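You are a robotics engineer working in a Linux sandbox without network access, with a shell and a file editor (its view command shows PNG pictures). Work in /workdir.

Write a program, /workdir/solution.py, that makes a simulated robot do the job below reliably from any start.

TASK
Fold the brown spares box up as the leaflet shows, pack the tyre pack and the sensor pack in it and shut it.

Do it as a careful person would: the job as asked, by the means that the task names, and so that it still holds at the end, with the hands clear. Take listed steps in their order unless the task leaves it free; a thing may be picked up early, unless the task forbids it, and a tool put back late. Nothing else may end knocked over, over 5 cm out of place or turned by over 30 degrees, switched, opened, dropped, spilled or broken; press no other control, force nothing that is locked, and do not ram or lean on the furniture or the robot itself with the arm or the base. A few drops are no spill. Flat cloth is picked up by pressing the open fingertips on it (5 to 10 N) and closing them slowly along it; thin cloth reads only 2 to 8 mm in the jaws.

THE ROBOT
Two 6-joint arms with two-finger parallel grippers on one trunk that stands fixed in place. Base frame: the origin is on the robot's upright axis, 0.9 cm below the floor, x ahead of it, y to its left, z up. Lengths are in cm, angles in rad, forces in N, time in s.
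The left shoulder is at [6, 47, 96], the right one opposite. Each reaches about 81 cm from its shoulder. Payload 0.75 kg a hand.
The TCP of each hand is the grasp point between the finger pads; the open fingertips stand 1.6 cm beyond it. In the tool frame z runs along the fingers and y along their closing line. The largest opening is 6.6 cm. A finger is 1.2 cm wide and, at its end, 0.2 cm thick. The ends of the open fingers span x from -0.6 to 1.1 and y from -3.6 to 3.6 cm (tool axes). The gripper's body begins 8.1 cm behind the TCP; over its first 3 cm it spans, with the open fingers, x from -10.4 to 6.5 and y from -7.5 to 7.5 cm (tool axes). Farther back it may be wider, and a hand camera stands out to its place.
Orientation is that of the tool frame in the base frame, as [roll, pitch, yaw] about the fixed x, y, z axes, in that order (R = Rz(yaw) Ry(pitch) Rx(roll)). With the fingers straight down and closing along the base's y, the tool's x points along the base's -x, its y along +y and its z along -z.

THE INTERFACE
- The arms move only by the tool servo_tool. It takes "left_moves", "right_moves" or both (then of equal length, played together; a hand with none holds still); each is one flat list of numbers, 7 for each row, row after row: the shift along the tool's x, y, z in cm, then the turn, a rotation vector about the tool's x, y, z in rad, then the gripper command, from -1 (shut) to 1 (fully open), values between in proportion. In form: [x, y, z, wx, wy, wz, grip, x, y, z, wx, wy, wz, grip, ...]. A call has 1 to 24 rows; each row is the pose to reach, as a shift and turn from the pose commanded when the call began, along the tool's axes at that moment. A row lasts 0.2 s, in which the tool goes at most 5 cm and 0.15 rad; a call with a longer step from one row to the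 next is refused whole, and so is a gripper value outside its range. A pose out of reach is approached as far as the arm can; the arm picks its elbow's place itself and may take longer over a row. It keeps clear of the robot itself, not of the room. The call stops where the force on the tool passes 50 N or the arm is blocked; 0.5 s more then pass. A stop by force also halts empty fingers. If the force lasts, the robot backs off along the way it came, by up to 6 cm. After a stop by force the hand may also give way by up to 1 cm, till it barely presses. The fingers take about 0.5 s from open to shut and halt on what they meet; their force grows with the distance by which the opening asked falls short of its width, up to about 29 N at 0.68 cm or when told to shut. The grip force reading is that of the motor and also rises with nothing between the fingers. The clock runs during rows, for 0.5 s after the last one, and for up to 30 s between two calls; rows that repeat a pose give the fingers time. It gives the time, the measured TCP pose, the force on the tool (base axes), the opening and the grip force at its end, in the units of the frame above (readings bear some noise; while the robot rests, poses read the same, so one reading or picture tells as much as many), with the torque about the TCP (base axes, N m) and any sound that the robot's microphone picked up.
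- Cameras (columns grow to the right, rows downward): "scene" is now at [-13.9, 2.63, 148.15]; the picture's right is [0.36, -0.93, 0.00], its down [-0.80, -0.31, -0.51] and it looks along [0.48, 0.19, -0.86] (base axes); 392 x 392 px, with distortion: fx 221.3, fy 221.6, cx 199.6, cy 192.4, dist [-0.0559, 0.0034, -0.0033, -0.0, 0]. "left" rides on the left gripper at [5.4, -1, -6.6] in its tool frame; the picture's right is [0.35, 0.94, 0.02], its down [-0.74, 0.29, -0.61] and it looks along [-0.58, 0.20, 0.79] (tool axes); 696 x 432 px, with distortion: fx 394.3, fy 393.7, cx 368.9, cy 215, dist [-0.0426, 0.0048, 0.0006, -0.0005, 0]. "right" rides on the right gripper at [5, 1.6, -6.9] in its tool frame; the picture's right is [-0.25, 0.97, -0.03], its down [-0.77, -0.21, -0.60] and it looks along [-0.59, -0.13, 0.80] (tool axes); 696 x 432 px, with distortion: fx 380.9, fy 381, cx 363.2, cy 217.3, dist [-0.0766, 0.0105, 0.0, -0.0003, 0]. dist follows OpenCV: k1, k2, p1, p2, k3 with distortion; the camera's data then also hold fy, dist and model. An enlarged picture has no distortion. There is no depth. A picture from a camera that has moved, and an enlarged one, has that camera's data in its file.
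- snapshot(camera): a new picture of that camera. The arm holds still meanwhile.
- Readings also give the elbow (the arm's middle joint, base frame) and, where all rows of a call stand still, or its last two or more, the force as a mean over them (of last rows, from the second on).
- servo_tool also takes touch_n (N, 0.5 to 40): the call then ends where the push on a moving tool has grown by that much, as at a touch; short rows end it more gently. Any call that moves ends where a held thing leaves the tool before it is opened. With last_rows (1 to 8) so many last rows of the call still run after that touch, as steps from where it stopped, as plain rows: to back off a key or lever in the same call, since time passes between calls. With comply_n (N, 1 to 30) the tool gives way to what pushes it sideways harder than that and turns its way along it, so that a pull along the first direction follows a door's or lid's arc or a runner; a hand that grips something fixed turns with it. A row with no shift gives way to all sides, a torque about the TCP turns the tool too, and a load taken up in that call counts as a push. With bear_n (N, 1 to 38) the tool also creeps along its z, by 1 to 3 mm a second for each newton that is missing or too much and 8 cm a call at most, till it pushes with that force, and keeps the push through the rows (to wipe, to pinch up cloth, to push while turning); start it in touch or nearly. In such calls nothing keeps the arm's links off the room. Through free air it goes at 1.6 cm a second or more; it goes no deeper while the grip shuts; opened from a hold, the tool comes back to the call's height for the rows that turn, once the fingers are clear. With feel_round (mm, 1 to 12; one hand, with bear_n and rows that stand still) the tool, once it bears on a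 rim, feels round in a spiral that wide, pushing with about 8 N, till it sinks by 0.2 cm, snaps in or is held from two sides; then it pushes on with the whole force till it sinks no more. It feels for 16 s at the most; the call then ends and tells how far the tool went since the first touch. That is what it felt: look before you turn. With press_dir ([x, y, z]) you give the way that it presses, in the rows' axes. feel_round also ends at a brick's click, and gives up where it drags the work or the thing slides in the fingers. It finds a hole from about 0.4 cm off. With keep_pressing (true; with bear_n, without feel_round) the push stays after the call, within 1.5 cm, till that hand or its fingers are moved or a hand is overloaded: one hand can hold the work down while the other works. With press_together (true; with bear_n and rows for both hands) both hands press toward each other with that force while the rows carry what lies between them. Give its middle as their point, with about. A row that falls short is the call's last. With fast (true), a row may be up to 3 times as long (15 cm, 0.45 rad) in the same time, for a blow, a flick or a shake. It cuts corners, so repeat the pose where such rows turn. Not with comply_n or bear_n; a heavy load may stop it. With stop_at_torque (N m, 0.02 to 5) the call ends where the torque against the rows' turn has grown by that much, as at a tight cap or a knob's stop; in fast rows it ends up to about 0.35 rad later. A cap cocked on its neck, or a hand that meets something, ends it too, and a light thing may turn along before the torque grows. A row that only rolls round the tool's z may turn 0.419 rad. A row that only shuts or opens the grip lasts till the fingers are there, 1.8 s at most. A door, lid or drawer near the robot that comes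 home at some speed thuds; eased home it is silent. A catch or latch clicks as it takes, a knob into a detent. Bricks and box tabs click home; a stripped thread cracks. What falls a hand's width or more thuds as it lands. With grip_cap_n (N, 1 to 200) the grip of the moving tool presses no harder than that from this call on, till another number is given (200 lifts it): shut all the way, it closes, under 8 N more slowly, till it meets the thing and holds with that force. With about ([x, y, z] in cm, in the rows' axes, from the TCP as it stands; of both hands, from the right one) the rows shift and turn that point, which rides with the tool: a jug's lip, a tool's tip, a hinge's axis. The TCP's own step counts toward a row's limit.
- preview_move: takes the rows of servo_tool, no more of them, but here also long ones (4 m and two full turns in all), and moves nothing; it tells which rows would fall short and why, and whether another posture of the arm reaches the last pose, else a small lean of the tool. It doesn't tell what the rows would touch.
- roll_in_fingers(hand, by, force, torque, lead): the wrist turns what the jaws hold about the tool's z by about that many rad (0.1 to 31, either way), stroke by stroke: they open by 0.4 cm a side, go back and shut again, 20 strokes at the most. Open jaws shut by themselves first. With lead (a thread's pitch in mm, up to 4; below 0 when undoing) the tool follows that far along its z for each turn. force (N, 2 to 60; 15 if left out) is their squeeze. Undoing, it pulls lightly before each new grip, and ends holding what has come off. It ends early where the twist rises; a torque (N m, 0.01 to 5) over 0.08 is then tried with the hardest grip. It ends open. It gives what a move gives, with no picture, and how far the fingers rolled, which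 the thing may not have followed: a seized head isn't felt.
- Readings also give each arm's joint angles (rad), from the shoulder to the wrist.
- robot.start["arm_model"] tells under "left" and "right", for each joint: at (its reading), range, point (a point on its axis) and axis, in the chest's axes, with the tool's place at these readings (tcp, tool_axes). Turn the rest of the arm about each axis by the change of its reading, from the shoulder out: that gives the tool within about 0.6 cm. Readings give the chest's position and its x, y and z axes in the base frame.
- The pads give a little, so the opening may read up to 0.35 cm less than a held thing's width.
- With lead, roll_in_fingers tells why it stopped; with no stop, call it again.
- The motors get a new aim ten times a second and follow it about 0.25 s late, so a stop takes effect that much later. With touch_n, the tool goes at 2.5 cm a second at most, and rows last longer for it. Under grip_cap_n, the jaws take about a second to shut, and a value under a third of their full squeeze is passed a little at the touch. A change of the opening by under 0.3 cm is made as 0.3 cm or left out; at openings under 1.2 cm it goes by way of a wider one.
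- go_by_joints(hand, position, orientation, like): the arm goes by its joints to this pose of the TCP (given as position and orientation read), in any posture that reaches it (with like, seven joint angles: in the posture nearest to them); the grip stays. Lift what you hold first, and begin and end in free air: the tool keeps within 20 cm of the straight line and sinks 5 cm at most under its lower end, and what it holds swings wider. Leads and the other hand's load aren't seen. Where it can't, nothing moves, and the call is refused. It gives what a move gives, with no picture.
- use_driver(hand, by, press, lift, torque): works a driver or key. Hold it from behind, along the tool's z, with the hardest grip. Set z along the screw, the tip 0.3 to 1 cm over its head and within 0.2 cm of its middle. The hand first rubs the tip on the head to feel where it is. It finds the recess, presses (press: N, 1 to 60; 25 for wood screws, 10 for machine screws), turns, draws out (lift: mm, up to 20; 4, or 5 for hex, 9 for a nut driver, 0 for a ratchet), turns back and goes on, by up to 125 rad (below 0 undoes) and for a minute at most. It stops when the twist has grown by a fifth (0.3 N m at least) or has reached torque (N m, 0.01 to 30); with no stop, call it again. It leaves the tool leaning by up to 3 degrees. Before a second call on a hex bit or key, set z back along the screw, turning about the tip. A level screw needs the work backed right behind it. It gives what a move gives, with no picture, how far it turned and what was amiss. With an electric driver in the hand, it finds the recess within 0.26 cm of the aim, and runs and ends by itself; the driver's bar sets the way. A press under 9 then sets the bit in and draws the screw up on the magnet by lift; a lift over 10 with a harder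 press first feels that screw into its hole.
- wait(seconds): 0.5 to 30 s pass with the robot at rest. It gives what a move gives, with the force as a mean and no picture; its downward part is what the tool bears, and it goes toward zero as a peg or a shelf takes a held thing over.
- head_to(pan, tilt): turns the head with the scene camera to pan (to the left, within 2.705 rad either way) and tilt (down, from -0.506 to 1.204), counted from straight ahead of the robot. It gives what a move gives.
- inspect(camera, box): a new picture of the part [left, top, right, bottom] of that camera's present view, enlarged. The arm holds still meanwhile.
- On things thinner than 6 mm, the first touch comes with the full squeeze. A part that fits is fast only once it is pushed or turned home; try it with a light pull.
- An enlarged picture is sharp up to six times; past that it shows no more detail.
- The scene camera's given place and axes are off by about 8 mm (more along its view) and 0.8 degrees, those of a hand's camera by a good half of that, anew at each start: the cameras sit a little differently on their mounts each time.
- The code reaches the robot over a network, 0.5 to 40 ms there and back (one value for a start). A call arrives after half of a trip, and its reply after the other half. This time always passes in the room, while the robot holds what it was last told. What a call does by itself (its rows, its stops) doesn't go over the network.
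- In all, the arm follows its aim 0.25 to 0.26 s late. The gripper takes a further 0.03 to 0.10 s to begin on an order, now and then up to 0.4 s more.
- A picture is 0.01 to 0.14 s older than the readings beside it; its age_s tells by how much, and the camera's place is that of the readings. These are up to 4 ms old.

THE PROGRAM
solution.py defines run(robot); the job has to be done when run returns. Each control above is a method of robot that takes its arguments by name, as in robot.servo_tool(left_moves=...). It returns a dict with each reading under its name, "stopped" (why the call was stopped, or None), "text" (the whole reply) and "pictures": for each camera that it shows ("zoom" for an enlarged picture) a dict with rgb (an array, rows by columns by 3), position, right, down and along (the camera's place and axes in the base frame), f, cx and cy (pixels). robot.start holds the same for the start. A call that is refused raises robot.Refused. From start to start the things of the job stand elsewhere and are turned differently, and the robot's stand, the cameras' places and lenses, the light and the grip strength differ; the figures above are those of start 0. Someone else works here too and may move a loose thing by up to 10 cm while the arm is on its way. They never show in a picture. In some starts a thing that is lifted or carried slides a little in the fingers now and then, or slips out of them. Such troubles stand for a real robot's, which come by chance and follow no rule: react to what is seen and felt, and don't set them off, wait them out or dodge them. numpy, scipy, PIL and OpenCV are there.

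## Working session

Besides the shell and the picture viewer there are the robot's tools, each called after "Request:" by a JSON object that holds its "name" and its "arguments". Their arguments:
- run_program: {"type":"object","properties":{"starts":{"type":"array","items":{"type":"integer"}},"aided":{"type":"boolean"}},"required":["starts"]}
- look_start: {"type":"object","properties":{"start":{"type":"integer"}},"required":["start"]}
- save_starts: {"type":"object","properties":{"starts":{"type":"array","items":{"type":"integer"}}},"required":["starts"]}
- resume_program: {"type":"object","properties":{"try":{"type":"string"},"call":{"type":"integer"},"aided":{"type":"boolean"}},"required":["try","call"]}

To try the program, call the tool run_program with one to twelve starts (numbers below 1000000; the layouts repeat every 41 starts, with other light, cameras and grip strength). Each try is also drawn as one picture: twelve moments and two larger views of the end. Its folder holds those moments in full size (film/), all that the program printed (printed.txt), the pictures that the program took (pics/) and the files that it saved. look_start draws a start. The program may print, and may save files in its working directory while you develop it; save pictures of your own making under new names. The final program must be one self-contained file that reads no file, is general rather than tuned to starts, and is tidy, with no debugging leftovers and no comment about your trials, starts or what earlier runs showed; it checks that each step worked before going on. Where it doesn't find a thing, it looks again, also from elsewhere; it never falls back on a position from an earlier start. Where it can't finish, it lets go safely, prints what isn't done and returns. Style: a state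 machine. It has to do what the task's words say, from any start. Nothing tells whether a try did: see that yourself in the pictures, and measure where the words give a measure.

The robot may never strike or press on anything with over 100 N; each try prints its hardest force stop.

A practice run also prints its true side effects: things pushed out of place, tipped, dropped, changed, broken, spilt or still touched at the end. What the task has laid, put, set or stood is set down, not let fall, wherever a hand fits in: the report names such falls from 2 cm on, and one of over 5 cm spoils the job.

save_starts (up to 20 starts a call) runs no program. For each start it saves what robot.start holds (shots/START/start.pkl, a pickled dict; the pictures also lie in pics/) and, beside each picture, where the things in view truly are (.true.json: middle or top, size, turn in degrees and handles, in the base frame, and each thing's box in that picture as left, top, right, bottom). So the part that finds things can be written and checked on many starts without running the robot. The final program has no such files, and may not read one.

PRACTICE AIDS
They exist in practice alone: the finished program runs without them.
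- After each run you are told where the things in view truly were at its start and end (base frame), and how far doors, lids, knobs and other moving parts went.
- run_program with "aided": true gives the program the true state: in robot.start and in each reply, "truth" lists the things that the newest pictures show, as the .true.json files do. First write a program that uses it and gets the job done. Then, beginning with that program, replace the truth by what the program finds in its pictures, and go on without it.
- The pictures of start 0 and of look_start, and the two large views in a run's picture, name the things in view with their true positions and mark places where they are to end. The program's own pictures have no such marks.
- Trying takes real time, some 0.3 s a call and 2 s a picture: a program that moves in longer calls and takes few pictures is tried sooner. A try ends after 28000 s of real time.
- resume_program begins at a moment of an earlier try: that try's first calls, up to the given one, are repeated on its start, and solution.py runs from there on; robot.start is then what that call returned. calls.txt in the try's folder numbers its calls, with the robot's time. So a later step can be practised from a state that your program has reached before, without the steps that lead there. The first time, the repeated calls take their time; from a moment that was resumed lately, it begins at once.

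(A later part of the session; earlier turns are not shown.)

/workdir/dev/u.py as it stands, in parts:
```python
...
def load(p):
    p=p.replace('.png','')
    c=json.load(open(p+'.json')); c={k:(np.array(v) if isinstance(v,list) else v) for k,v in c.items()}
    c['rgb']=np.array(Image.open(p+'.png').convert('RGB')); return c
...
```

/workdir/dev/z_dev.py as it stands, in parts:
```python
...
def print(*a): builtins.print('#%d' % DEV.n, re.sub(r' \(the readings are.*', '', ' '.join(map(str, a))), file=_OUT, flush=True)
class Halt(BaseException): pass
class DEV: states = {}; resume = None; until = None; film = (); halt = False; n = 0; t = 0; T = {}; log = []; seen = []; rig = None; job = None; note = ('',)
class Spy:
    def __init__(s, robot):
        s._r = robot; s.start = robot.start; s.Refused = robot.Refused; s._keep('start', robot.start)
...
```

Request:
{"name": "run_program", "arguments": {"starts": [0,5,10,12,18,6,17,19,48,49,44,53], "aided": true}}

```text
start 0: the program ran to its end; ended at 1142 s after 634 calls; force stops 0; side effects: none; picture: runs/106_start0/film.png
truly, at the start (base frame, cm): brown spares box middle [38.1, 27.9, 75.1], turned 22.0 degrees; tyre pack middle [37.5, -6.9, 75.9], turned -103.0 degrees; brown spares box inside top [38.0, 28.0, 75.2], turned 22.0 degrees; sensor pack middle [55.8, 6.5, 75.9], turned 43.0 degrees; brown spares box right back ear middle [44.4, 42.5, 75.1], turned to 0.0 degrees (shut 90.0, open 0.0); brown spares box right side middle [48.6, 32.1, 75.1], turned to -0.0 degrees (shut 90.0, open 0.0); brown spares box back wall middle [33.8, 38.4, 75.1], turned to -0.0 degrees (shut 90.0, open 0.0); brown spares box right lid wing middle [39.2, 52.5, 75.1], turned to 0.0 degrees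 (shut 90.0, open 0.0); brown spares box lid middle [29.8, 48.4, 75.1], turned to 0.0 degrees (shut 90.0, open 0.0); brown spares box right front ear middle [52.7, 21.6, 75.1], turned to -0.0 degrees (shut 90.0, open 0.0); brown spares box left back ear middle [23.4, 34.1, 75.1], turned to 0.0 degrees (shut 90.0, open 0.0); brown spares box front wall middle [42.3, 17.3, 75.1], turned to -0.0 degrees (shut 90.0, open 0.0); brown spares box left side middle [27.6, 23.6, 75.1], turned to 0.0 degrees (shut 90.0, open 0.0); brown spares box wall top middle [43.4, 14.6, 75.1], turned to -0.0 degrees (shut 90.0, open 0.0); brown spares box left lid wing middle [20.2, 44.9, 75.1], turned to 0.0 degrees (shut 90.0, open 0.0); brown spares box lid flap middle [26.0, 58.0, 75.1], turned to 0.0 degrees (shut 90.0, open 0.0)
truly, at the end (base frame, cm): brown spares box middle [41.1, -8.4, 75.1], turned 1.0 degrees; brown spares box wall top middle [41.2, -16.7, 80.4], turned to 84.8 degrees (shut 90.0, open 0.0); brown spares box front wall middle [41.3, -17.0, 77.7], turned to 89.5 degrees (shut 90.0, open 0.0); brown spares box inner wall middle [41.2, -16.3, 77.8], turned to 94.4 degrees (shut 90.0, open 0.0); brown spares box lid flap middle [41.2, -15.9, 78.3], turned to 88.3 degrees (shut 90.0, open 0.0)
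truly, parts that move: brown spares box right back ear turns from 90 (shut) to 0 (open) degrees: 0 at the start, -16.5 to 152.8 on the way, 90 at the end; brown spares box right side turns from 90 (shut) to 0 (open) degrees: -0 at the start, -0 to 142.1 on the way, 89.2 at the end; brown spares box back wall turns from 90 (shut) to 0 (open) degrees: -0 at the start, -3.1 to 90.5 on the way, 88 at the end; brown spares box right lid wing turns from 90 (shut) to 0 (open) degrees: 0 at the start, 0 to 165.9 on the way, 98.6 at the end; brown spares box lid turns from 90 (shut) to 0 (open) degrees: 0 at the start, 0 to 91.5 on the way, 91.5 at the end; brown spares box right front ear turns from 90 (shut) to 0 (open) degrees: -0 at the start, -16.5 to 139 on the way, 89.6 at the end; brown spares box left back ear turns from 90 (shut) to 0 (open) degrees: 0 at the start, -26.2 to 154.4 on the way, 89.7 at the end; brown spares box front wall turns from 90 (shut) to 0 (open) degrees: -0 at the start, -0 to 91 on the way, 89.5 at the end

start 5: the program ran to its end; ended at 1141 s after 640 calls; force stops 0; side effects: none; picture: runs/106_start5/film.png
truly, at the start (base frame, cm): brown spares box middle [38.3, 27.9, 74.4], turned 14.0 degrees; tyre pack middle [55.2, -0.5, 75.1], turned -55.0 degrees; brown spares box inside top [38.2, 28.1, 74.6], turned 14.0 degrees; sensor pack middle [48.1, -4.3, 75.1], turned 80.0 degrees; brown spares box back wall middle [35.5, 38.9, 74.4], turned to -0.0 degrees (shut 90.0, open 0.0); brown spares box right back ear middle [46.5, 41.6, 74.4], turned to 0.0 degrees (shut 90.0, open 0.0); brown spares box right side middle [49.2, 30.6, 74.4], turned to -0.0 degrees (shut 90.0, open 0.0); brown spares box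 lid middle [32.9, 49.4, 74.4], turned to 0.0 degrees (shut 90.0, open 0.0); brown spares box right lid wing middle [42.8, 52.2, 74.4], turned to 0.0 degrees (shut 90.0, open 0.0); brown spares box left back ear middle [24.6, 36.1, 74.4], turned to 0.0 degrees (shut 90.0, open 0.0); brown spares box left side middle [27.3, 25.2, 74.4], turned to -0.0 degrees (shut 90.0, open 0.0); brown spares box inner wall middle [42.4, 11.2, 74.4], turned to -0.0 degrees (shut 90.0, open 0.0); brown spares box left lid wing middle [22.9, 47.3, 74.4], turned to 0.0 degrees (shut 90.0, open 0.0); brown spares box left front ear middle [30.0, 14.3, 74.4], turned to -0.0 degrees (shut 90.0, open 0.0); brown spares box front wall middle [41.0, 16.9, 74.4], turned to -0.0 degrees (shut 90.0, open 0.0); brown spares box wall top middle [41.7, 14.0, 74.4], turned to -0.0 degrees (shut 90.0, open 0.0)
truly, at the end (base frame, cm): brown spares box middle [42.3, -6.3, 74.4], turned 11.0 degrees; brown spares box inside top [42.3, -6.1, 74.6], turned 11.0 degrees; brown spares box left front ear middle [38.2, -15.5, 77.1], turned to 89.6 degrees (shut 90.0, open 0.0); brown spares box wall top middle [43.9, -14.5, 79.8], turned to 83.3 degrees (shut 90.0, open 0.0); brown spares box front wall middle [43.9, -14.8, 77.1], turned to 89.5 degrees (shut 90.0, open 0.0); brown spares box inner wall middle [43.8, -14.1, 77.2], turned to 95.9 degrees (shut 90.0, open 0.0); brown spares box lid flap middle [43.7, -13.7, 77.7], turned to 87.8 degrees (shut 90.0, open 0.0)
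truly, parts that move: brown spares box back wall turns from 90 (shut) to 0 (open) degrees: -0 at the start, -3 to 90.5 on the way, 87.6 at the end; brown spares box right back ear turns from 90 (shut) to 0 (open) degrees: 0 at the start, -17.5 to 153.8 on the way, 89.5 at the end; brown spares box right side turns from 90 (shut) to 0 (open) degrees: -0 at the start, -0 to 142.5 on the way, 89.2 at the end; brown spares box lid turns from 90 (shut) to 0 (open) degrees: 0 at the start, 0 to 91.8 on the way, 91.8 at the end; brown spares box right lid wing turns from 90 (shut) to 0 (open) degrees: 0 at the start, 0 to 165.7 on the way, 98.2 at the end; brown spares box left back ear turns from 90 (shut) to 0 (open) degrees: 0 at the start, -22.8 to 153.8 on the way, 89.6 at the end; brown spares box left side turns from 90 (shut) to 0 (open) degrees: -0 at the start, -0 to 144.4 on the way, 89.2 at the end; brown spares box inner wall turns from 90 (shut) to 0 (open) degrees: -0 at the start, -0 to 109.3 on the way, 95.9 at the end

start 10: the program ran to its end; ended at 1110 s after 656 calls; force stops 1, the hardest at 50 N; side effects: none; picture: runs/106_start10/film.png
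truly, at the start (base frame, cm): brown spares box middle [27.5, 10.9, 73.6], turned 4.0 degrees; tyre pack middle [39.8, -25.6, 74.3], turned -67.0 degrees; brown spares box inside top [27.5, 11.1, 73.7], turned 4.0 degrees; sensor pack middle [52.7, -5.4, 74.4], turned 99.0 degrees; brown spares box right side middle [38.8, 11.8, 73.6], turned to -0.0 degrees (shut 90.0, open 0.0); brown spares box back wall middle [26.7, 22.2, 73.6], turned to -0.0 degrees (shut 90.0, open 0.0); brown spares box right back ear middle [37.9, 23.0, 73.6], turned to 0.0 degrees (shut 90.0, open 0.0); brown spares box front wall middle [28.4, -0.4, 73.6], turned to -0.0 degrees (shut 90.0, open 0.0); brown spares box right front ear middle [39.6, 0.5, 73.6], turned to -0.0 degrees (shut 90.0, open 0.0); brown spares box wall top middle [28.6, -3.4, 73.6], turned to -0.0 degrees (shut 90.0, open 0.0); brown spares box lid middle [25.9, 33.0, 73.6], turned to 0.0 degrees (shut 90.0, open 0.0); brown spares box right lid wing middle [36.1, 34.1, 73.6], turned to 0.0 degrees (shut 90.0, open 0.0); spares box leaflet middle [59.6, 25.7, 86.7], turned -85.0 degrees; brown spares box inner wall middle [28.8, -6.3, 73.6], turned to -0.0 degrees (shut 90.0, open 0.0); brown spares box lid flap middle [25.1, 43.3, 73.6], turned to 0.0 degrees (shut 90.0, open 0.0)
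truly, at the end (base frame, cm): brown spares box middle [34.2, -12.2, 73.6], turned -11.0 degrees; tyre pack middle [61.7, -32.3, 74.3], turned -165.0 degrees; brown spares box inside top [34.2, -12.0, 73.8], turned -11.0 degrees; sensor pack middle [63.1, -21.7, 74.4], turned 24.0 degrees; brown spares box wall top middle [32.7, -20.5, 78.9], turned to 79.3 degrees (shut 90.0, open 0.0); brown spares box front wall middle [32.6, -20.8, 76.2], turned to 89.6 degrees (shut 90.0, open 0.0); brown spares box inner wall middle [32.7, -20.1, 76.4], turned to 99.8 degrees (shut 90.0, open 0.0); brown spares box lid flap middle [40.2, 19.7, 74.8], turned to 1.1 degrees (shut 90.0, open 0.0); spares box leaflet middle [60.3, 25.9, 86.7], turned -84.0 degrees; brown spares box right side middle [42.8, -13.8, 76.3], turned to 88.7 degrees (shut 90.0, open 0.0)
truly, parts that move: brown spares box right side turns from 90 (shut) to 0 (open) degrees: -0 at the start, -0 to 142.8 on the way, 88.7 at the end; brown spares box back wall turns from 90 (shut) to 0 (open) degrees: -0 at the start, -2.9 to 9.4 on the way, -2.3 at the end; brown spares box right back ear turns from 90 (shut) to 0 (open) degrees: 0 at the start, -18.3 to 154.2 on the way, 91.5 at the end; brown spares box front wall turns from 90 (shut) to 0 (open) degrees: -0 at the start, -0 to 91.6 on the way, 89.6 at the end; brown spares box right front ear turns from 90 (shut) to 0 (open) degrees: -0 at the start, -18.3 to 137.9 on the way, 89.6 at the end; brown spares box wall top turns from 90 (shut) to 0 (open) degrees: -0 at the start, -0 to 87.6 on the way, 79.3 at the end; brown spares box lid turns from 90 (shut) to 0 (open) degrees: 0 at the start, 0 to 69.8 on the way, 5.6 at the end; brown spares box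 right lid wing turns from 90 (shut) to 0 (open) degrees: 0 at the start, 0 to 15.5 on the way, 3.1 at the end

start 12: the program ran to its end; ended at 1127 s after 629 calls; force stops 0; side effects: none; picture: runs/106_start12/film.png
truly, at the start (base frame, cm): brown spares box middle [49.3, 21.4, 73.3], turned -15.0 degrees; tyre pack middle [47.6, -21.9, 74.0], turned 15.0 degrees; brown spares box inside top [49.3, 21.6, 73.4], turned -15.0 degrees; sensor pack middle [34.5, -0.1, 74.0], turned 176.0 degrees; brown spares box inner wall middle [44.8, 4.7, 73.3], turned to -0.0 degrees (shut 90.0, open 0.0); brown spares box wall top middle [45.6, 7.6, 73.3], turned to -0.0 degrees (shut 90.0, open 0.0); brown spares box left front ear middle [35.4, 13.5, 73.3], turned to -0.0 degrees (shut 90.0, open 0.0); brown spares box left side middle [38.3, 24.3, 73.3], turned to -0.0 degrees (shut 90.0, open 0.0); brown spares box front wall middle [46.3, 10.5, 73.3], turned to -0.0 degrees (shut 90.0, open 0.0); brown spares box left back ear middle [41.3, 35.2, 73.3], turned to 0.0 degrees (shut 90.0, open 0.0); brown spares box back wall middle [52.2, 32.4, 73.3], turned to -0.0 degrees (shut 90.0, open 0.0); brown spares box right front ear middle [57.3, 7.6, 73.3], turned to -0.0 degrees (shut 90.0, open 0.0); brown spares box left lid wing middle [45.2, 45.8, 73.3], turned to 0.0 degrees (shut 90.0, open 0.0); brown spares box right side middle [60.2, 18.5, 73.3], turned to -0.0 degrees (shut 90.0, open 0.0); brown spares box lid middle [55.0, 42.8, 73.3], turned to 0.0 degrees (shut 90.0, open 0.0); brown spares box right back ear middle [63.1, 29.4, 73.3], turned to 0.0 degrees (shut 90.0, open 0.0)
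truly, at the end (base frame, cm): brown spares box middle [40.0, -7.6, 73.3], turned -1.0 degrees; brown spares box wall top middle [39.8, -16.0, 78.6], turned to 85.1 degrees (shut 90.0, open 0.0); brown spares box front wall middle [39.8, -16.3, 76.0], turned to 89.5 degrees (shut 90.0, open 0.0); brown spares box inner wall middle [39.8, -15.6, 76.0], turned to 94.1 degrees (shut 90.0, open 0.0); brown spares box lid flap middle [39.8, -15.2, 76.3], turned to 87.4 degrees (shut 90.0, open 0.0)
truly, parts that move: brown spares box inner wall turns from 90 (shut) to 0 (open) degrees: -0 at the start, -0 to 108.2 on the way, 94.1 at the end; brown spares box wall top turns from 90 (shut) to 0 (open) degrees: -0 at the start, -0 to 110 on the way, 85.1 at the end; brown spares box left front ear turns from 90 (shut) to 0 (open) degrees: -0 at the start, -23.7 to 148.3 on the way, 89.6 at the end; brown spares box left side turns from 90 (shut) to 0 (open) degrees: -0 at the start, -0 to 144.7 on the way, 89.3 at the end; brown spares box front wall turns from 90 (shut) to 0 (open) degrees: -0 at the start, -0 to 91.4 on the way, 89.5 at the end; brown spares box left back ear turns from 90 (shut) to 0 (open) degrees: 0 at the start, -23.6 to 154.9 on the way, 91.7 at the end; brown spares box back wall turns from 90 (shut) to 0 (open) degrees: -0 at the start, -2.6 to 90.5 on the way, 88 at the end; brown spares box right front ear turns from 90 (shut) to 0 (open) degrees: -0 at the start, -23.5 to 142.3 on the way, 89.6 at the end

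start 18: the program ran to its end; ended at 939 s after 490 calls; force stops 0; side effects: none; picture: runs/106_start18/film.png
truly, at the start (base frame, cm): brown spares box middle [39.9, 3.4, 74.7], turned 6.0 degrees; tyre pack middle [34.4, -36.0, 75.5], turned -93.0 degrees; brown spares box inside top [39.8, 3.5, 74.9], turned 6.0 degrees; sensor pack middle [40.4, -24.4, 75.4], turned 104.0 degrees; brown spares box back wall middle [38.7, 14.6, 74.7], turned to -0.0 degrees (shut 90.0, open 0.0); brown spares box left side middle [28.6, 2.2, 74.7], turned to 0.0 degrees (shut 90.0, open 0.0); brown spares box left back ear middle [27.5, 13.4, 74.7], turned to 0.0 degrees (shut 90.0, open 0.0); brown spares box right side middle [51.1, 4.5, 74.7], turned to -0.0 degrees (shut 90.0, open 0.0); brown spares box front wall middle [41.0, -7.9, 74.7], turned to -0.0 degrees (shut 90.0, open 0.0); brown spares box left front ear middle [29.8, -9.0, 74.7], turned to -0.0 degrees (shut 90.0, open 0.0); brown spares box right back ear middle [49.9, 15.7, 74.7], turned to 0.0 degrees (shut 90.0, open 0.0); brown spares box lid middle [37.6, 25.4, 74.7], turned to 0.0 degrees (shut 90.0, open 0.0); brown spares box left lid wing middle [27.4, 24.7, 74.7], turned to 0.0 degrees (shut 90.0, open 0.0); brown spares box wall top middle [41.3, -10.9, 74.7], turned to -0.0 degrees (shut 90.0, open 0.0); brown spares box inner wall middle [41.6, -13.8, 74.7], turned to -0.0 degrees (shut 90.0, open 0.0); brown spares box right front ear middle [52.2, -6.7, 74.7], turned to -0.0 degrees (shut 90.0, open 0.0)
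truly, at the end (base frame, cm): brown spares box middle [40.6, -8.1, 74.7], turned -2.0 degrees; brown spares box inside top [40.6, -8.0, 74.9], turned -2.0 degrees; brown spares box wall top middle [40.4, -16.5, 80.1], turned to 82.2 degrees (shut 90.0, open 0.0); brown spares box left front ear middle [34.7, -16.3, 77.4], turned to 89.6 degrees (shut 90.0, open 0.0); brown spares box front wall middle [40.4, -16.8, 77.4], turned to 89.5 degrees (shut 90.0, open 0.0); brown spares box inner wall middle [40.4, -16.1, 77.5], turned to 97.0 degrees (shut 90.0, open 0.0); brown spares box lid flap middle [40.4, -15.7, 77.9], turned to 89.1 degrees (shut 90.0, open 0.0); brown spares box right front ear middle [46.2, -16.6, 77.4], turned to 89.6 degrees (shut 90.0, open 0.0)
truly, parts that move: brown spares box back wall turns from 90 (shut) to 0 (open) degrees: -0 at the start, -2.3 to 90.5 on the way, 88.9 at the end; brown spares box left side turns from 90 (shut) to 0 (open) degrees: 0 at the start, 0 to 145.3 on the way, 89.2 at the end; brown spares box left back ear turns from 90 (shut) to 0 (open) degrees: 0 at the start, -25.4 to 154 on the way, 89.5 at the end; brown spares box right side turns from 90 (shut) to 0 (open) degrees: -0 at the start, -0 to 143.4 on the way, 89.2 at the end; brown spares box front wall turns from 90 (shut) to 0 (open) degrees: -0 at the start, -0 to 92.1 on the way, 89.5 at the end; brown spares box left front ear turns from 90 (shut) to 0 (open) degrees: -0 at the start, -25.4 to 149 on the way, 89.6 at the end; brown spares box right back ear turns from 90 (shut) to 0 (open) degrees: 0 at the start, -19.8 to 152 on the way, 89.5 at the end; brown spares box lid turns from 90 (shut) to 0 (open) degrees: 0 at the start, 0 to 90.9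 on the way, 90.9 at the end

start 6: the program ran to its end; ended at 1168 s after 657 calls; force stops 0; side effects: none; picture: runs/106_start6/film.png
truly, at the start (base frame, cm): brown spares box middle [31.9, 16.6, 74.8], turned -5.0 degrees; tyre pack middle [42.4, -17.1, 75.6], turned -90.0 degrees; brown spares box inside top [32.0, 16.7, 74.9], turned -5.0 degrees; sensor pack middle [30.7, -13.5, 75.6], turned -113.0 degrees; brown spares box inner wall middle [30.4, -0.6, 74.8], turned to -0.0 degrees (shut 90.0, open 0.0); brown spares box wall top middle [30.6, 2.3, 74.8], turned to -0.0 degrees (shut 90.0, open 0.0); brown spares box front wall middle [30.9, 5.3, 74.8], turned to -0.0 degrees (shut 90.0, open 0.0); brown spares box right front ear middle [42.2, 4.3, 74.8], turned to -0.0 degrees (shut 90.0, open 0.0); brown spares box back wall middle [33.0, 27.8, 74.8], turned to -0.0 degrees (shut 90.0, open 0.0); brown spares box right side middle [43.2, 15.5, 74.8], turned to -0.0 degrees (shut 90.0, open 0.0); brown spares box right back ear middle [44.2, 26.7, 74.8], turned to 0.0 degrees (shut 90.0, open 0.0); brown spares box left side middle [20.7, 17.6, 74.8], turned to -0.0 degrees (shut 90.0, open 0.0); brown spares box left back ear middle [21.7, 28.8, 74.8], turned to 0.0 degrees (shut 90.0, open 0.0); brown spares box lid middle [34.0, 38.6, 74.8], turned to 0.0 degrees (shut 90.0, open 0.0); brown spares box right lid wing middle [44.2, 38.0, 74.8], turned to 0.0 degrees (shut 90.0, open 0.0); spares box leaflet middle [64.4, 26.1, 87.9], turned -96.0 degrees
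truly, at the end (base frame, cm): brown spares box middle [38.5, -8.5, 74.8], turned 10.0 degrees; tyre pack middle [35.6, -8.9, 75.9], turned -80.0 degrees; brown spares box inside top [38.5, -8.4, 74.9], turned 10.0 degrees; brown spares box left front ear middle [34.3, -17.8, 77.5], turned to 89.6 degrees (shut 90.0, open 0.0); brown spares box wall top middle [40.0, -16.8, 80.1], turned to 82.6 degrees (shut 90.0, open 0.0); brown spares box front wall middle [40.0, -17.1, 77.5], turned to 89.5 degrees (shut 90.0, open 0.0); brown spares box inner wall middle [39.9, -16.4, 77.6], turned to 96.6 degrees (shut 90.0, open 0.0); brown spares box lid flap middle [39.8, -15.9, 77.8], turned to 87.2 degrees (shut 90.0, open 0.0); brown spares box right front ear middle [45.6, -15.7, 77.5], turned to 89.6 degrees (shut 90.0, open 0.0); spares box leaflet middle [66.0, 26.0, 87.9], turned -93.0 degrees
truly, parts that move: brown spares box inner wall turns from 90 (shut) to 0 (open) degrees: -0 at the start, -0 to 111.5 on the way, 96.6 at the end; brown spares box wall top turns from 90 (shut) to 0 (open) degrees: -0 at the start, -0 to 100.2 on the way, 82.6 at the end; brown spares box front wall turns from 90 (shut) to 0 (open) degrees: -0 at the start, -0 to 91.3 on the way, 89.5 at the end; brown spares box right front ear turns from 90 (shut) to 0 (open) degrees: -0 at the start, -13.5 to 139.3 on the way, 89.6 at the end; brown spares box back wall turns from 90 (shut) to 0 (open) degrees: -0 at the start, -3.1 to 90.5 on the way, 87.7 at the end; brown spares box right side turns from 90 (shut) to 0 (open) degrees: -0 at the start, -0 to 141.2 on the way, 89.3 at the end; brown spares box right back ear turns from 90 (shut) to 0 (open) degrees: 0 at the start, -13.5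 to 154.7 on the way, 89.5 at the end; brown spares box left side turns from 90 (shut) to 0 (open) degrees: -0 at the start, -0.1 to 145.1 on the way, 89.3 at the end

start 17: the program ran to its end; ended at 1122 s after 618 calls; force stops 0; side effects: none; picture: runs/106_start17/film.png
truly, at the start (base frame, cm): brown spares box middle [41.1, 6.8, 74.9], turned 3.0 degrees; tyre pack middle [51.0, -18.3, 75.6], turned 11.0 degrees; brown spares box inside top [41.1, 6.9, 75.0], turned 3.0 degrees; sensor pack middle [30.1, -17.4, 75.6], turned -112.0 degrees; brown spares box inner wall middle [42.1, -10.5, 74.9], turned to -0.0 degrees (shut 90.0, open 0.0); brown spares box wall top middle [42.0, -7.5, 74.9], turned to -0.0 degrees (shut 90.0, open 0.0); brown spares box left front ear middle [30.5, -5.1, 74.9], turned to -0.0 degrees (shut 90.0, open 0.0); brown spares box front wall middle [41.8, -4.6, 74.9], turned to -0.0 degrees (shut 90.0, open 0.0); brown spares box left back ear middle [29.2, 17.3, 74.9], turned to 0.0 degrees (shut 90.0, open 0.0); brown spares box left side middle [29.8, 6.1, 74.9], turned to -0.0 degrees (shut 90.0, open 0.0); brown spares box right front ear middle [53.1, -3.8, 74.9], turned to -0.0 degrees (shut 90.0, open 0.0); brown spares box back wall middle [40.5, 18.1, 74.9], turned to -0.0 degrees (shut 90.0, open 0.0); brown spares box left lid wing middle [29.6, 28.6, 74.9], turned to 0.0 degrees (shut 90.0, open 0.0); brown spares box lid middle [39.8, 28.8, 74.9], turned to 0.0 degrees (shut 90.0, open 0.0); brown spares box right side middle [52.4, 7.4, 74.9], turned to -0.0 degrees (shut 90.0, open 0.0); brown spares box right back ear middle [51.7, 18.7, 74.9], turned to 0.0 degrees (shut 90.0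, open 0.0)
truly, at the end (base frame, cm): brown spares box middle [39.0, -2.5, 74.9], turned 0.0 degrees; brown spares box inside top [39.0, -2.4, 75.0], turned 0.0 degrees; brown spares box wall top middle [39.0, -10.9, 80.2], turned to 82.9 degrees (shut 90.0, open 0.0)
truly, parts that move: brown spares box inner wall turns from 90 (shut) to 0 (open) degrees: -0 at the start, -0 to 111.3 on the way, 96.3 at the end; brown spares box wall top turns from 90 (shut) to 0 (open) degrees: -0 at the start, -0 to 101.4 on the way, 82.9 at the end; brown spares box left front ear turns from 90 (shut) to 0 (open) degrees: -0 at the start, -18.4 to 148.1 on the way, 89.6 at the end; brown spares box front wall turns from 90 (shut) to 0 (open) degrees: -0 at the start, -0 to 91.3 on the way, 89.5 at the end; brown spares box left back ear turns from 90 (shut) to 0 (open) degrees: 0 at the start, -18.3 to 156.1 on the way, 91.1 at the end; brown spares box left side turns from 90 (shut) to 0 (open) degrees: -0 at the start, -0.1 to 142.8 on the way, 89.2 at the end; brown spares box right front ear turns from 90 (shut) to 0 (open) degrees: -0 at the start, -24.9 to 140.8 on the way, 89.6 at the end; brown spares box back wall turns from 90 (shut) to 0 (open) degrees: -0 at the start, -2.6 to 90.5 on the way, 88.5 at the end

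start 19: the program ran to its end; ended at 1162 s after 635 calls; force stops 0; side effects: none; picture: runs/106_start19/film.png
truly, at the start (base frame, cm): brown spares box middle [31.2, 11.1, 73.9], turned 5.0 degrees; tyre pack middle [43.9, -13.5, 74.6], turned -33.0 degrees; brown spares box inside top [31.2, 11.2, 74.0], turned 5.0 degrees; sensor pack middle [33.2, -37.3, 74.6], turned 112.0 degrees; brown spares box right side middle [42.5, 12.0, 73.9], turned to -0.0 degrees (shut 90.0, open 0.0); brown spares box right back ear middle [41.6, 23.2, 73.9], turned to 0.0 degrees (shut 90.0, open 0.0); brown spares box back wall middle [30.3, 22.4, 73.9], turned to -0.0 degrees (shut 90.0, open 0.0); brown spares box right front ear middle [43.4, 0.8, 73.9], turned to -0.0 degrees (shut 90.0, open 0.0); brown spares box inner wall middle [32.6, -6.1, 73.9], turned to -0.0 degrees (shut 90.0, open 0.0); brown spares box front wall middle [32.1, -0.2, 73.9], turned to -0.0 degrees (shut 90.0, open 0.0); brown spares box wall top middle [32.4, -3.2, 73.9], turned to -0.0 degrees (shut 90.0, open 0.0); spares box leaflet middle [66.0, 15.6, 87.0], turned -68.0 degrees; brown spares box right lid wing middle [39.7, 34.3, 73.9], turned to 0.0 degrees (shut 90.0, open 0.0); brown spares box left side middle [20.0, 10.2, 73.9], turned to -0.0 degrees (shut 90.0, open 0.0); brown spares box lid middle [29.5, 33.1, 73.9], turned to 0.0 degrees (shut 90.0, open 0.0); brown spares box left front ear middle [20.9, -1.0, 73.9], turned to -0.0 degrees (shut 90.0, open 0.0)
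truly, at the end (base frame, cm): brown spares box middle [39.7, -3.6, 73.9], turned 10.0 degrees; brown spares box inside top [39.7, -3.4, 74.0], turned 10.0 degrees; brown spares box left front ear middle [35.5, -12.8, 76.5], turned to 89.6 degrees (shut 90.0, open 0.0); brown spares box wall top middle [41.1, -11.8, 79.2], turned to 83.1 degrees (shut 90.0, open 0.0)
truly, parts that move: brown spares box right side turns from 90 (shut) to 0 (open) degrees: -0 at the start, -0 to 140.7 on the way, 89.3 at the end; brown spares box right back ear turns from 90 (shut) to 0 (open) degrees: 0 at the start, -12.7 to 153 on the way, 89.6 at the end; brown spares box back wall turns from 90 (shut) to 0 (open) degrees: -0 at the start, -3.2 to 90.5 on the way, 87.6 at the end; brown spares box right front ear turns from 90 (shut) to 0 (open) degrees: -0 at the start, -12.7 to 140.8 on the way, 89.6 at the end; brown spares box inner wall turns from 90 (shut) to 0 (open) degrees: -0 at the start, -0 to 113.9 on the way, 96 at the end; brown spares box front wall turns from 90 (shut) to 0 (open) degrees: -0 at the start, -0 to 92.1 on the way, 89.5 at the end; brown spares box wall top turns from 90 (shut) to 0 (open) degrees: -0 at the start, -0 to 106.2 on the way, 83.1 at the end; brown spares box right lid wing turns from 90 (shut) to 0 (open) degrees: 0 at the start, 0 to 161.1 on the way, 95.5 at the end

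start 48: the program ran to its end; ended at 1142 s after 631 calls; force stops 0; side effects: none; picture: runs/106_start48/film.png
truly, at the start (base frame, cm): brown spares box middle [35.3, 15.5, 74.2], turned 11.0 degrees; tyre pack middle [34.1, -19.6, 74.9], turned 132.0 degrees; brown spares box inside top [35.2, 15.7, 74.4], turned 11.0 degrees; sensor pack middle [41.0, -7.2, 75.0], turned -6.0 degrees; brown spares box inner wall middle [38.5, -1.5, 74.2], turned to -0.0 degrees (shut 90.0, open 0.0); spares box leaflet middle [61.4, 24.3, 87.4], turned -74.0 degrees; brown spares box right back ear middle [44.3, 28.6, 74.2], turned to 0.0 degrees (shut 90.0, open 0.0); brown spares box wall top middle [37.9, 1.4, 74.2], turned to -0.0 degrees (shut 90.0, open 0.0); brown spares box back wall middle [33.1, 26.6, 74.2], turned to -0.0 degrees (shut 90.0, open 0.0); brown spares box right lid wing middle [41.2, 39.5, 74.2], turned to 0.0 degrees (shut 90.0, open 0.0); brown spares box front wall middle [37.4, 4.4, 74.2], turned to -0.0 degrees (shut 90.0, open 0.0); brown spares box right side middle [46.4, 17.6, 74.2], turned to -0.0 degrees (shut 90.0, open 0.0); brown spares box left front ear middle [26.2, 2.3, 74.2], turned to -0.0 degrees (shut 90.0, open 0.0); brown spares box lid middle [31.1, 37.2, 74.2], turned to 0.0 degrees (shut 90.0, open 0.0); brown spares box right front ear middle [48.5, 6.5, 74.2], turned to -0.0 degrees (shut 90.0, open 0.0); brown spares box left back ear middle [22.1, 24.4, 74.2], turned to 0.0 degrees (shut 90.0, open 0.0)
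truly, at the end (base frame, cm): brown spares box middle [38.7, -8.5, 74.2], turned 13.0 degrees; brown spares box inside top [38.6, -8.3, 74.4], turned 13.0 degrees; brown spares box wall top middle [40.6, -16.6, 79.6], turned to 83.3 degrees (shut 90.0, open 0.0); brown spares box front wall middle [40.7, -16.9, 76.9], turned to 89.5 degrees (shut 90.0, open 0.0); brown spares box inner wall middle [40.5, -16.2, 77.0], turned to 95.9 degrees (shut 90.0, open 0.0); brown spares box lid flap middle [40.4, -15.8, 77.4], turned to 87.6 degrees (shut 90.0, open 0.0); spares box leaflet middle [61.4, 24.3, 87.4], turned -74.0 degrees
truly, parts that move: brown spares box inner wall turns from 90 (shut) to 0 (open) degrees: -0 at the start, -0 to 108.1 on the way, 95.9 at the end; brown spares box right back ear turns from 90 (shut) to 0 (open) degrees: 0 at the start, -14.4 to 149.6 on the way, 89.6 at the end; brown spares box wall top turns from 90 (shut) to 0 (open) degrees: -0 at the start, -0 to 101.7 on the way, 83.3 at the end; brown spares box back wall turns from 90 (shut) to 0 (open) degrees: -0 at the start, -3.1 to 90.5 on the way, 87.6 at the end; brown spares box right lid wing turns from 90 (shut) to 0 (open) degrees: 0 at the start, 0 to 160.2 on the way, 94.9 at the end; brown spares box front wall turns from 90 (shut) to 0 (open) degrees: -0 at the start, -0 to 91 on the way, 89.5 at the end; brown spares box right side turns from 90 (shut) to 0 (open) degrees: -0 at the start, -0 to 141.6 on the way, 89.3 at the end; brown spares box left front ear turns from 90 (shut) to 0 (open) degrees: -0 at the start, -26.5 to 147.4 on the way, 89.6 at the end

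start 49: the program ran to its end; ended at 1177 s after 671 calls; force stops 0; side effects: none; picture: runs/106_start49/film.png
truly, at the start (base frame, cm): brown spares box middle [35.6, 9.8, 74.6], turned -29.0 degrees; tyre pack middle [33.0, -24.8, 75.4], turned -146.0 degrees; brown spares box inside top [35.7, 10.0, 74.8], turned -29.0 degrees; sensor pack middle [36.4, -14.9, 75.4], turned -180.0 degrees; brown spares box front wall middle [30.1, -0.1, 74.6], turned to -0.0 degrees (shut 90.0, open 0.0); brown spares box right side middle [45.5, 4.3, 74.6], turned to -0.0 degrees (shut 90.0, open 0.0); brown spares box wall top middle [28.6, -2.7, 74.6], turned to -0.0 degrees (shut 90.0, open 0.0); brown spares box left side middle [25.7, 15.4, 74.6], turned to -0.0 degrees (shut 90.0, open 0.0); brown spares box right front ear middle [40.0, -5.5, 74.6], turned to -0.0 degrees (shut 90.0, open 0.0); brown spares box inner wall middle [27.2, -5.2, 74.6], turned to -0.0 degrees (shut 90.0, open 0.0); brown spares box back wall middle [41.1, 19.7, 74.6], turned to -0.0 degrees (shut 90.0, open 0.0); brown spares box right back ear middle [50.9, 14.1, 74.6], turned to 0.0 degrees (shut 90.0, open 0.0); brown spares box left back ear middle [31.2, 25.2, 74.6], turned to 0.0 degrees (shut 90.0, open 0.0); brown spares box lid middle [46.4, 29.1, 74.6], turned to 0.0 degrees (shut 90.0, open 0.0); spares box leaflet middle [66.6, 1.8, 87.8], turned -104.0 degrees; brown spares box right lid wing middle [55.5, 24.4, 74.6], turned to 0.0 degrees (shut 90.0, open 0.0)
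truly, at the end (base frame, cm): brown spares box middle [38.2, -0.5, 74.6], turned -13.0 degrees; brown spares box inside top [38.2, -0.3, 74.8], turned -13.0 degrees
truly, parts that move: brown spares box front wall turns from 90 (shut) to 0 (open) degrees: -0 at the start, -0 to 91 on the way, 89.5 at the end; brown spares box right side turns from 90 (shut) to 0 (open) degrees: -0 at the start, -0 to 142.5 on the way, 89.3 at the end; brown spares box wall top turns from 90 (shut) to 0 (open) degrees: -0 at the start, -0 to 104.1 on the way, 84.3 at the end; brown spares box left side turns from 90 (shut) to 0 (open) degrees: -0 at the start, -0.8 to 146 on the way, 89.3 at the end; brown spares box right front ear turns from 90 (shut) to 0 (open) degrees: -0 at the start, -17.7 to 142.9 on the way, 89.6 at the end; brown spares box inner wall turns from 90 (shut) to 0 (open) degrees: -0 at the start, -0 to 108.6 on the way, 94.9 at the end; brown spares box back wall turns from 90 (shut) to 0 (open) degrees: -0 at the start, -2.5 to 90.5 on the way, 88.5 at the end; brown spares box right back ear turns from 90 (shut) to 0 (open) degrees: 0 at the start, -17.6 to 155.3 on the way, 90.6 at the end

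start 44: the program ran to its end; ended at 978 s after 520 calls; force stops 0; side effects: none; picture: runs/106_start44/film.png
truly, at the start (base frame, cm): brown spares box middle [42.1, 2.8, 75.0], turned -10.0 degrees; tyre pack middle [34.6, -28.0, 75.7], turned -159.0 degrees; brown spares box inside top [42.1, 3.0, 75.2], turned -10.0 degrees; sensor pack middle [57.8, -31.5, 75.8], turned 72.0 degrees; brown spares box inner wall middle [39.1, -14.1, 75.0], turned to -0.0 degrees (shut 90.0, open 0.0); brown spares box wall top middle [39.6, -11.3, 75.0], turned to -0.0 degrees (shut 90.0, open 0.0); brown spares box left side middle [30.9, 4.8, 75.0], turned to -0.0 degrees (shut 90.0, open 0.0); brown spares box front wall middle [40.1, -8.3, 75.0], turned to -0.0 degrees (shut 90.0, open 0.0); brown spares box left back ear middle [32.9, 15.9, 75.0], turned to 0.0 degrees (shut 90.0, open 0.0); brown spares box left front ear middle [29.0, -6.3, 75.0], turned to -0.0 degrees (shut 90.0, open 0.0); brown spares box right front ear middle [51.2, -10.2, 75.0], turned to -0.0 degrees (shut 90.0, open 0.0); brown spares box back wall middle [44.1, 14.0, 75.0], turned to -0.0 degrees (shut 90.0, open 0.0); brown spares box left lid wing middle [35.9, 26.8, 75.0], turned to 0.0 degrees (shut 90.0, open 0.0); brown spares box lid middle [46.0, 24.6, 75.0], turned to 0.0 degrees (shut 90.0, open 0.0); brown spares box right side middle [53.2, 0.9, 75.0], turned to -0.0 degrees (shut 90.0, open 0.0); brown spares box right back ear middle [55.2, 11.9, 75.0], turned to 0.0 degrees (shut 90.0, open 0.0)
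truly, at the end (base frame, cm): brown spares box middle [39.2, -5.8, 75.0], turned -6.0 degrees; brown spares box inside top [39.2, -5.7, 75.2], turned -6.0 degrees; brown spares box wall top middle [38.4, -14.1, 80.4], turned to 81.8 degrees (shut 90.0, open 0.0); brown spares box front wall middle [38.3, -14.5, 77.7], turned to 89.5 degrees (shut 90.0, open 0.0); brown spares box left front ear middle [32.6, -13.6, 77.7], turned to 89.6 degrees (shut 90.0, open 0.0); brown spares box inner wall middle [38.4, -13.8, 77.8], turned to 97.4 degrees (shut 90.0, open 0.0); brown spares box lid flap middle [38.4, -13.3, 78.2], turned to 87.9 degrees (shut 90.0, open 0.0); brown spares box right front ear middle [44.1, -14.7, 77.7], turned to 89.6 degrees (shut 90.0, open 0.0)
truly, parts that move: brown spares box inner wall turns from 90 (shut) to 0 (open) degrees: -0 at the start, -0 to 109.4 on the way, 97.4 at the end; brown spares box wall top turns from 90 (shut) to 0 (open) degrees: -0 at the start, -0 to 99.2 on the way, 81.8 at the end; brown spares box left side turns from 90 (shut) to 0 (open) degrees: -0 at the start, -0.1 to 146.8 on the way, 89.2 at the end; brown spares box front wall turns from 90 (shut) to 0 (open) degrees: -0 at the start, -0 to 91.4 on the way, 89.5 at the end; brown spares box left back ear turns from 90 (shut) to 0 (open) degrees: 0 at the start, -27.9 to 153.3 on the way, 90 at the end; brown spares box left front ear turns from 90 (shut) to 0 (open) degrees: -0 at the start, -27.9 to 148.1 on the way, 89.6 at the end; brown spares box right front ear turns from 90 (shut) to 0 (open) degrees: -0 at the start, -12.8 to 139 on the way, 89.6 at the end; brown spares box back wall turns from 90 (shut) to 0 (open) degrees: -0 at the start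, -3.2 to 90.5 on the way, 87.8 at the end

start 53: the program ran to its end; ended at 1248 s after 677 calls; force stops 0; side effects: none; picture: runs/106_start53/film.png
truly, at the start (base frame, cm): brown spares box middle [49.3, 21.4, 73.3], turned -15.0 degrees; tyre pack middle [47.6, -21.9, 74.0], turned 15.0 degrees; brown spares box inside top [49.3, 21.6, 73.4], turned -15.0 degrees; sensor pack middle [34.5, -0.1, 74.0], turned 176.0 degrees; brown spares box left side middle [38.3, 24.3, 73.3], turned to -0.0 degrees (shut 90.0, open 0.0); brown spares box left front ear middle [35.4, 13.5, 73.3], turned to -0.0 degrees (shut 90.0, open 0.0); brown spares box inner wall middle [44.8, 4.7, 73.3], turned to -0.0 degrees (shut 90.0, open 0.0); brown spares box wall top middle [45.6, 7.6, 73.3], turned to -0.0 degrees (shut 90.0, open 0.0); brown spares box front wall middle [46.3, 10.5, 73.3], turned to -0.0 degrees (shut 90.0, open 0.0); brown spares box left back ear middle [41.3, 35.2, 73.3], turned to 0.0 degrees (shut 90.0, open 0.0); brown spares box back wall middle [52.2, 32.4, 73.3], turned to -0.0 degrees (shut 90.0, open 0.0); brown spares box right front ear middle [57.3, 7.6, 73.3], turned to -0.0 degrees (shut 90.0, open 0.0); brown spares box right side middle [60.2, 18.5, 73.3], turned to -0.0 degrees (shut 90.0, open 0.0); brown spares box left lid wing middle [45.2, 45.8, 73.3], turned to 0.0 degrees (shut 90.0, open 0.0); brown spares box right back ear middle [63.1, 29.4, 73.3], turned to 0.0 degrees (shut 90.0, open 0.0); brown spares box lid middle [55.0, 42.8, 73.3], turned to 0.0 degrees (shut 90.0, open 0.0)
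truly, at the end (base frame, cm): brown spares box middle [41.0, -1.9, 73.3], turned 12.0 degrees; brown spares box inside top [40.9, -1.7, 73.4], turned 12.0 degrees
truly, parts that move: brown spares box left side turns from 90 (shut) to 0 (open) degrees: -0 at the start, -0 to 146.7 on the way, 89.6 at the end; brown spares box left front ear turns from 90 (shut) to 0 (open) degrees: -0 at the start, -27.9 to 146.3 on the way, 89.6 at the end; brown spares box inner wall turns from 90 (shut) to 0 (open) degrees: -0 at the start, -0 to 110.8 on the way, 96.5 at the end; brown spares box wall top turns from 90 (shut) to 0 (open) degrees: -0 at the start, -0 to 100.3 on the way, 82.7 at the end; brown spares box front wall turns from 90 (shut) to 0 (open) degrees: -0 at the start, -0 to 91.5 on the way, 89.5 at the end; brown spares box left back ear turns from 90 (shut) to 0 (open) degrees: 0 at the start, -27.9 to 156.3 on the way, 89.7 at the end; brown spares box back wall turns from 90 (shut) to 0 (open) degrees: -0 at the start, -2.9 to 90.5 on the way, 87.7 at the end; brown spares box right front ear turns from 90 (shut) to 0 (open) degrees: -0 at the start, -20.5 to 140.8 on the way, 89.6 at the end
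```

```bash
cd /workdir && dev/o 12 0 >/dev/null; for d in runs/106_*; do echo "== $d"; grep -v " > \|cal \[\|leaflet\|heard: click" $d/out.txt | cut -c1-170 | tail -n 6; done
```

```text
== runs/106_start0
#559 pack: the tyre pack has moved
#634 The box is folded, packed and shut.
#634 sim 1139 real 1076 cpu 93
== runs/106_start10
#300 fold: the box has moved
#312 fold: the box has moved
#355 fold: the box has moved
#377 fold: the box has moved
#557 fold: stopped in row 8 (right hand): the force on the tool passed its limit at 50 N
#656 sim 1108 real 999 cpu 94
== runs/106_start12
#87 clear: the tyre pack has moved
#629 The box is folded, packed and shut.
#629 sim 1124 real 1076 cpu 91
== runs/106_start17
#618 The box is folded, packed and shut.
#618 sim 1120 real 1070 cpu 90
== runs/106_start18
#490 The box is folded, packed and shut.
#490 sim 936 real 897 cpu 71
== runs/106_start19
#635 The box is folded, packed and shut.
#635 sim 1159 real 1101 cpu 94
== runs/106_start44
#520 The box is folded, packed and shut.
#520 sim 975 real 924 cpu 73
== runs/106_start48
#631 The box is folded, packed and shut.
#631 sim 1140 real 1090 cpu 92
== runs/106_start49
#671 The box is folded, packed and shut.
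#671 sim 1174 real 1128 cpu 97
== runs/106_start5
#640 The box is folded, packed and shut.
#640 sim 1138 real 1071 cpu 94
== runs/106_start53
#677 The box is folded, packed and shut.
#677 sim 1245 real 1188 cpu 96
== runs/106_start6
#657 The box is folded, packed and shut.
#657 sim 1165 real 1125 cpu 95
```

```bash
cd /workdir && cut -c1-150 runs/106_start10/out.txt | tail -n +7; cat > dev/leaf.py <<'E'
import sys; sys.path.insert(0,'/workdir/dev')
import glob,pickle,numpy as np,os
for f in sorted(glob.glob(f'/tmp/data/{sys.argv[1]}*.pkl')):
    last=None
    for e in pickle.load(open(f,'rb')):
        t=e['T'].get('spares box leaflet')
        if t and 'spares box leaflet' in e['seen']:
            c=np.r_[t['centre'][:2],t['yaw']/5]
            if last is not None and abs(c-last[1]).max()>.15: print(os.path.basename(f),last[0],e['n'],e['note'][:2],(c-last[1]).round(1))
            last=(e['n'],c)
E
python3 dev/leaf.py 106; python3 dev/leaf.py 104
```

```text
#127 > shift 40 -16 18
#141 at 32.9 -0.0 3 > shift 40 -16 18
#154 at 36.2 -8.7 2 > shift 40 -16 18
#164 at 37.1 -12.0 2 > calibrate t[ 62. -32.]
#240 cal [-0.16 -0.02  0.03  0.07]
#240 leaflet [50. 25.] 4
#243 > lid
#263 LID=31 > shift 40 -16 18
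#275 at 39.7 -16.1 17 > far side lift
#296 fS=29 fW=4 LID=26 at 40.8 -15.7 20 > far side lift
#300 fold: the box has moved
#308 fS=26 at 40.0 -16.7 15 > far side lift
#312 fold: the box has moved
#320 at 39.8 -17.7 12 > shift 40 -16 6
#332 LID=30 at 39.8 -15.9 6 > near side lift
#351 nS=21(25) LID=26 at 39.3 -15.9 4 > near side lift
#355 fold: the box has moved
#361 nS=15(19) nW=-4(1) at 37.8 -17.9 7 > shift 40 -16 6
#373 at 39.8 -16.1 6 > near side lift
#377 fold: the box has moved
#383 fS=21 at 38.5 -17.5 9 > shift 39 -10 12
#395 at 38.4 -9.9 12 > far side
#411 fS=88 fB=-7 fF=-6 > near side
#427 nS=86 nB=-12 nF=-12 > near back ear
#443 nS=82 nB=91 > far back ear
#459 fS=83 fB=92 > near front ear
#475 nF=89 > far front ear
#491 fF=81 > front wall lift
#510 FW=17(21) at 37.7 -9.9 11 > front
#527 FW=26(30) WT=64(50) IW=0(8) > roll
#557 fold: stopped in row 8 (right hand): the force on the tool passed its limit at 50 N
#564 nS=87 fS=90 nB=87 fF=81(90) FW=90 WT=80 IW=98 > lock
#575   MSG ['heard: click, click']
#580 > shift 34 -12 -12
#592 at 33.9 -12.0 -11 > near wing
#608 LID=8 at 34.1 -12.2 -11 > near wing
#624 LID=4 > near wing
#640 > near wing
#656 > near wing
#656 sim 1108 real 999 cpu 94
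106_start10.pkl 592 604 ('see_box', 'near wing') [0.7 0.2 0.2]
106_start6.pkl 247 263 ('see_box', 'far side lift') [ 1.6 -0.1  0.6]
104_start2.pkl 536 548 ('see_box', 'near wing') [0.5 0.1 0.2]
104_start9.pkl 467 479 ('see_box', 'near wing') [0.3 0.1 0. ]
```

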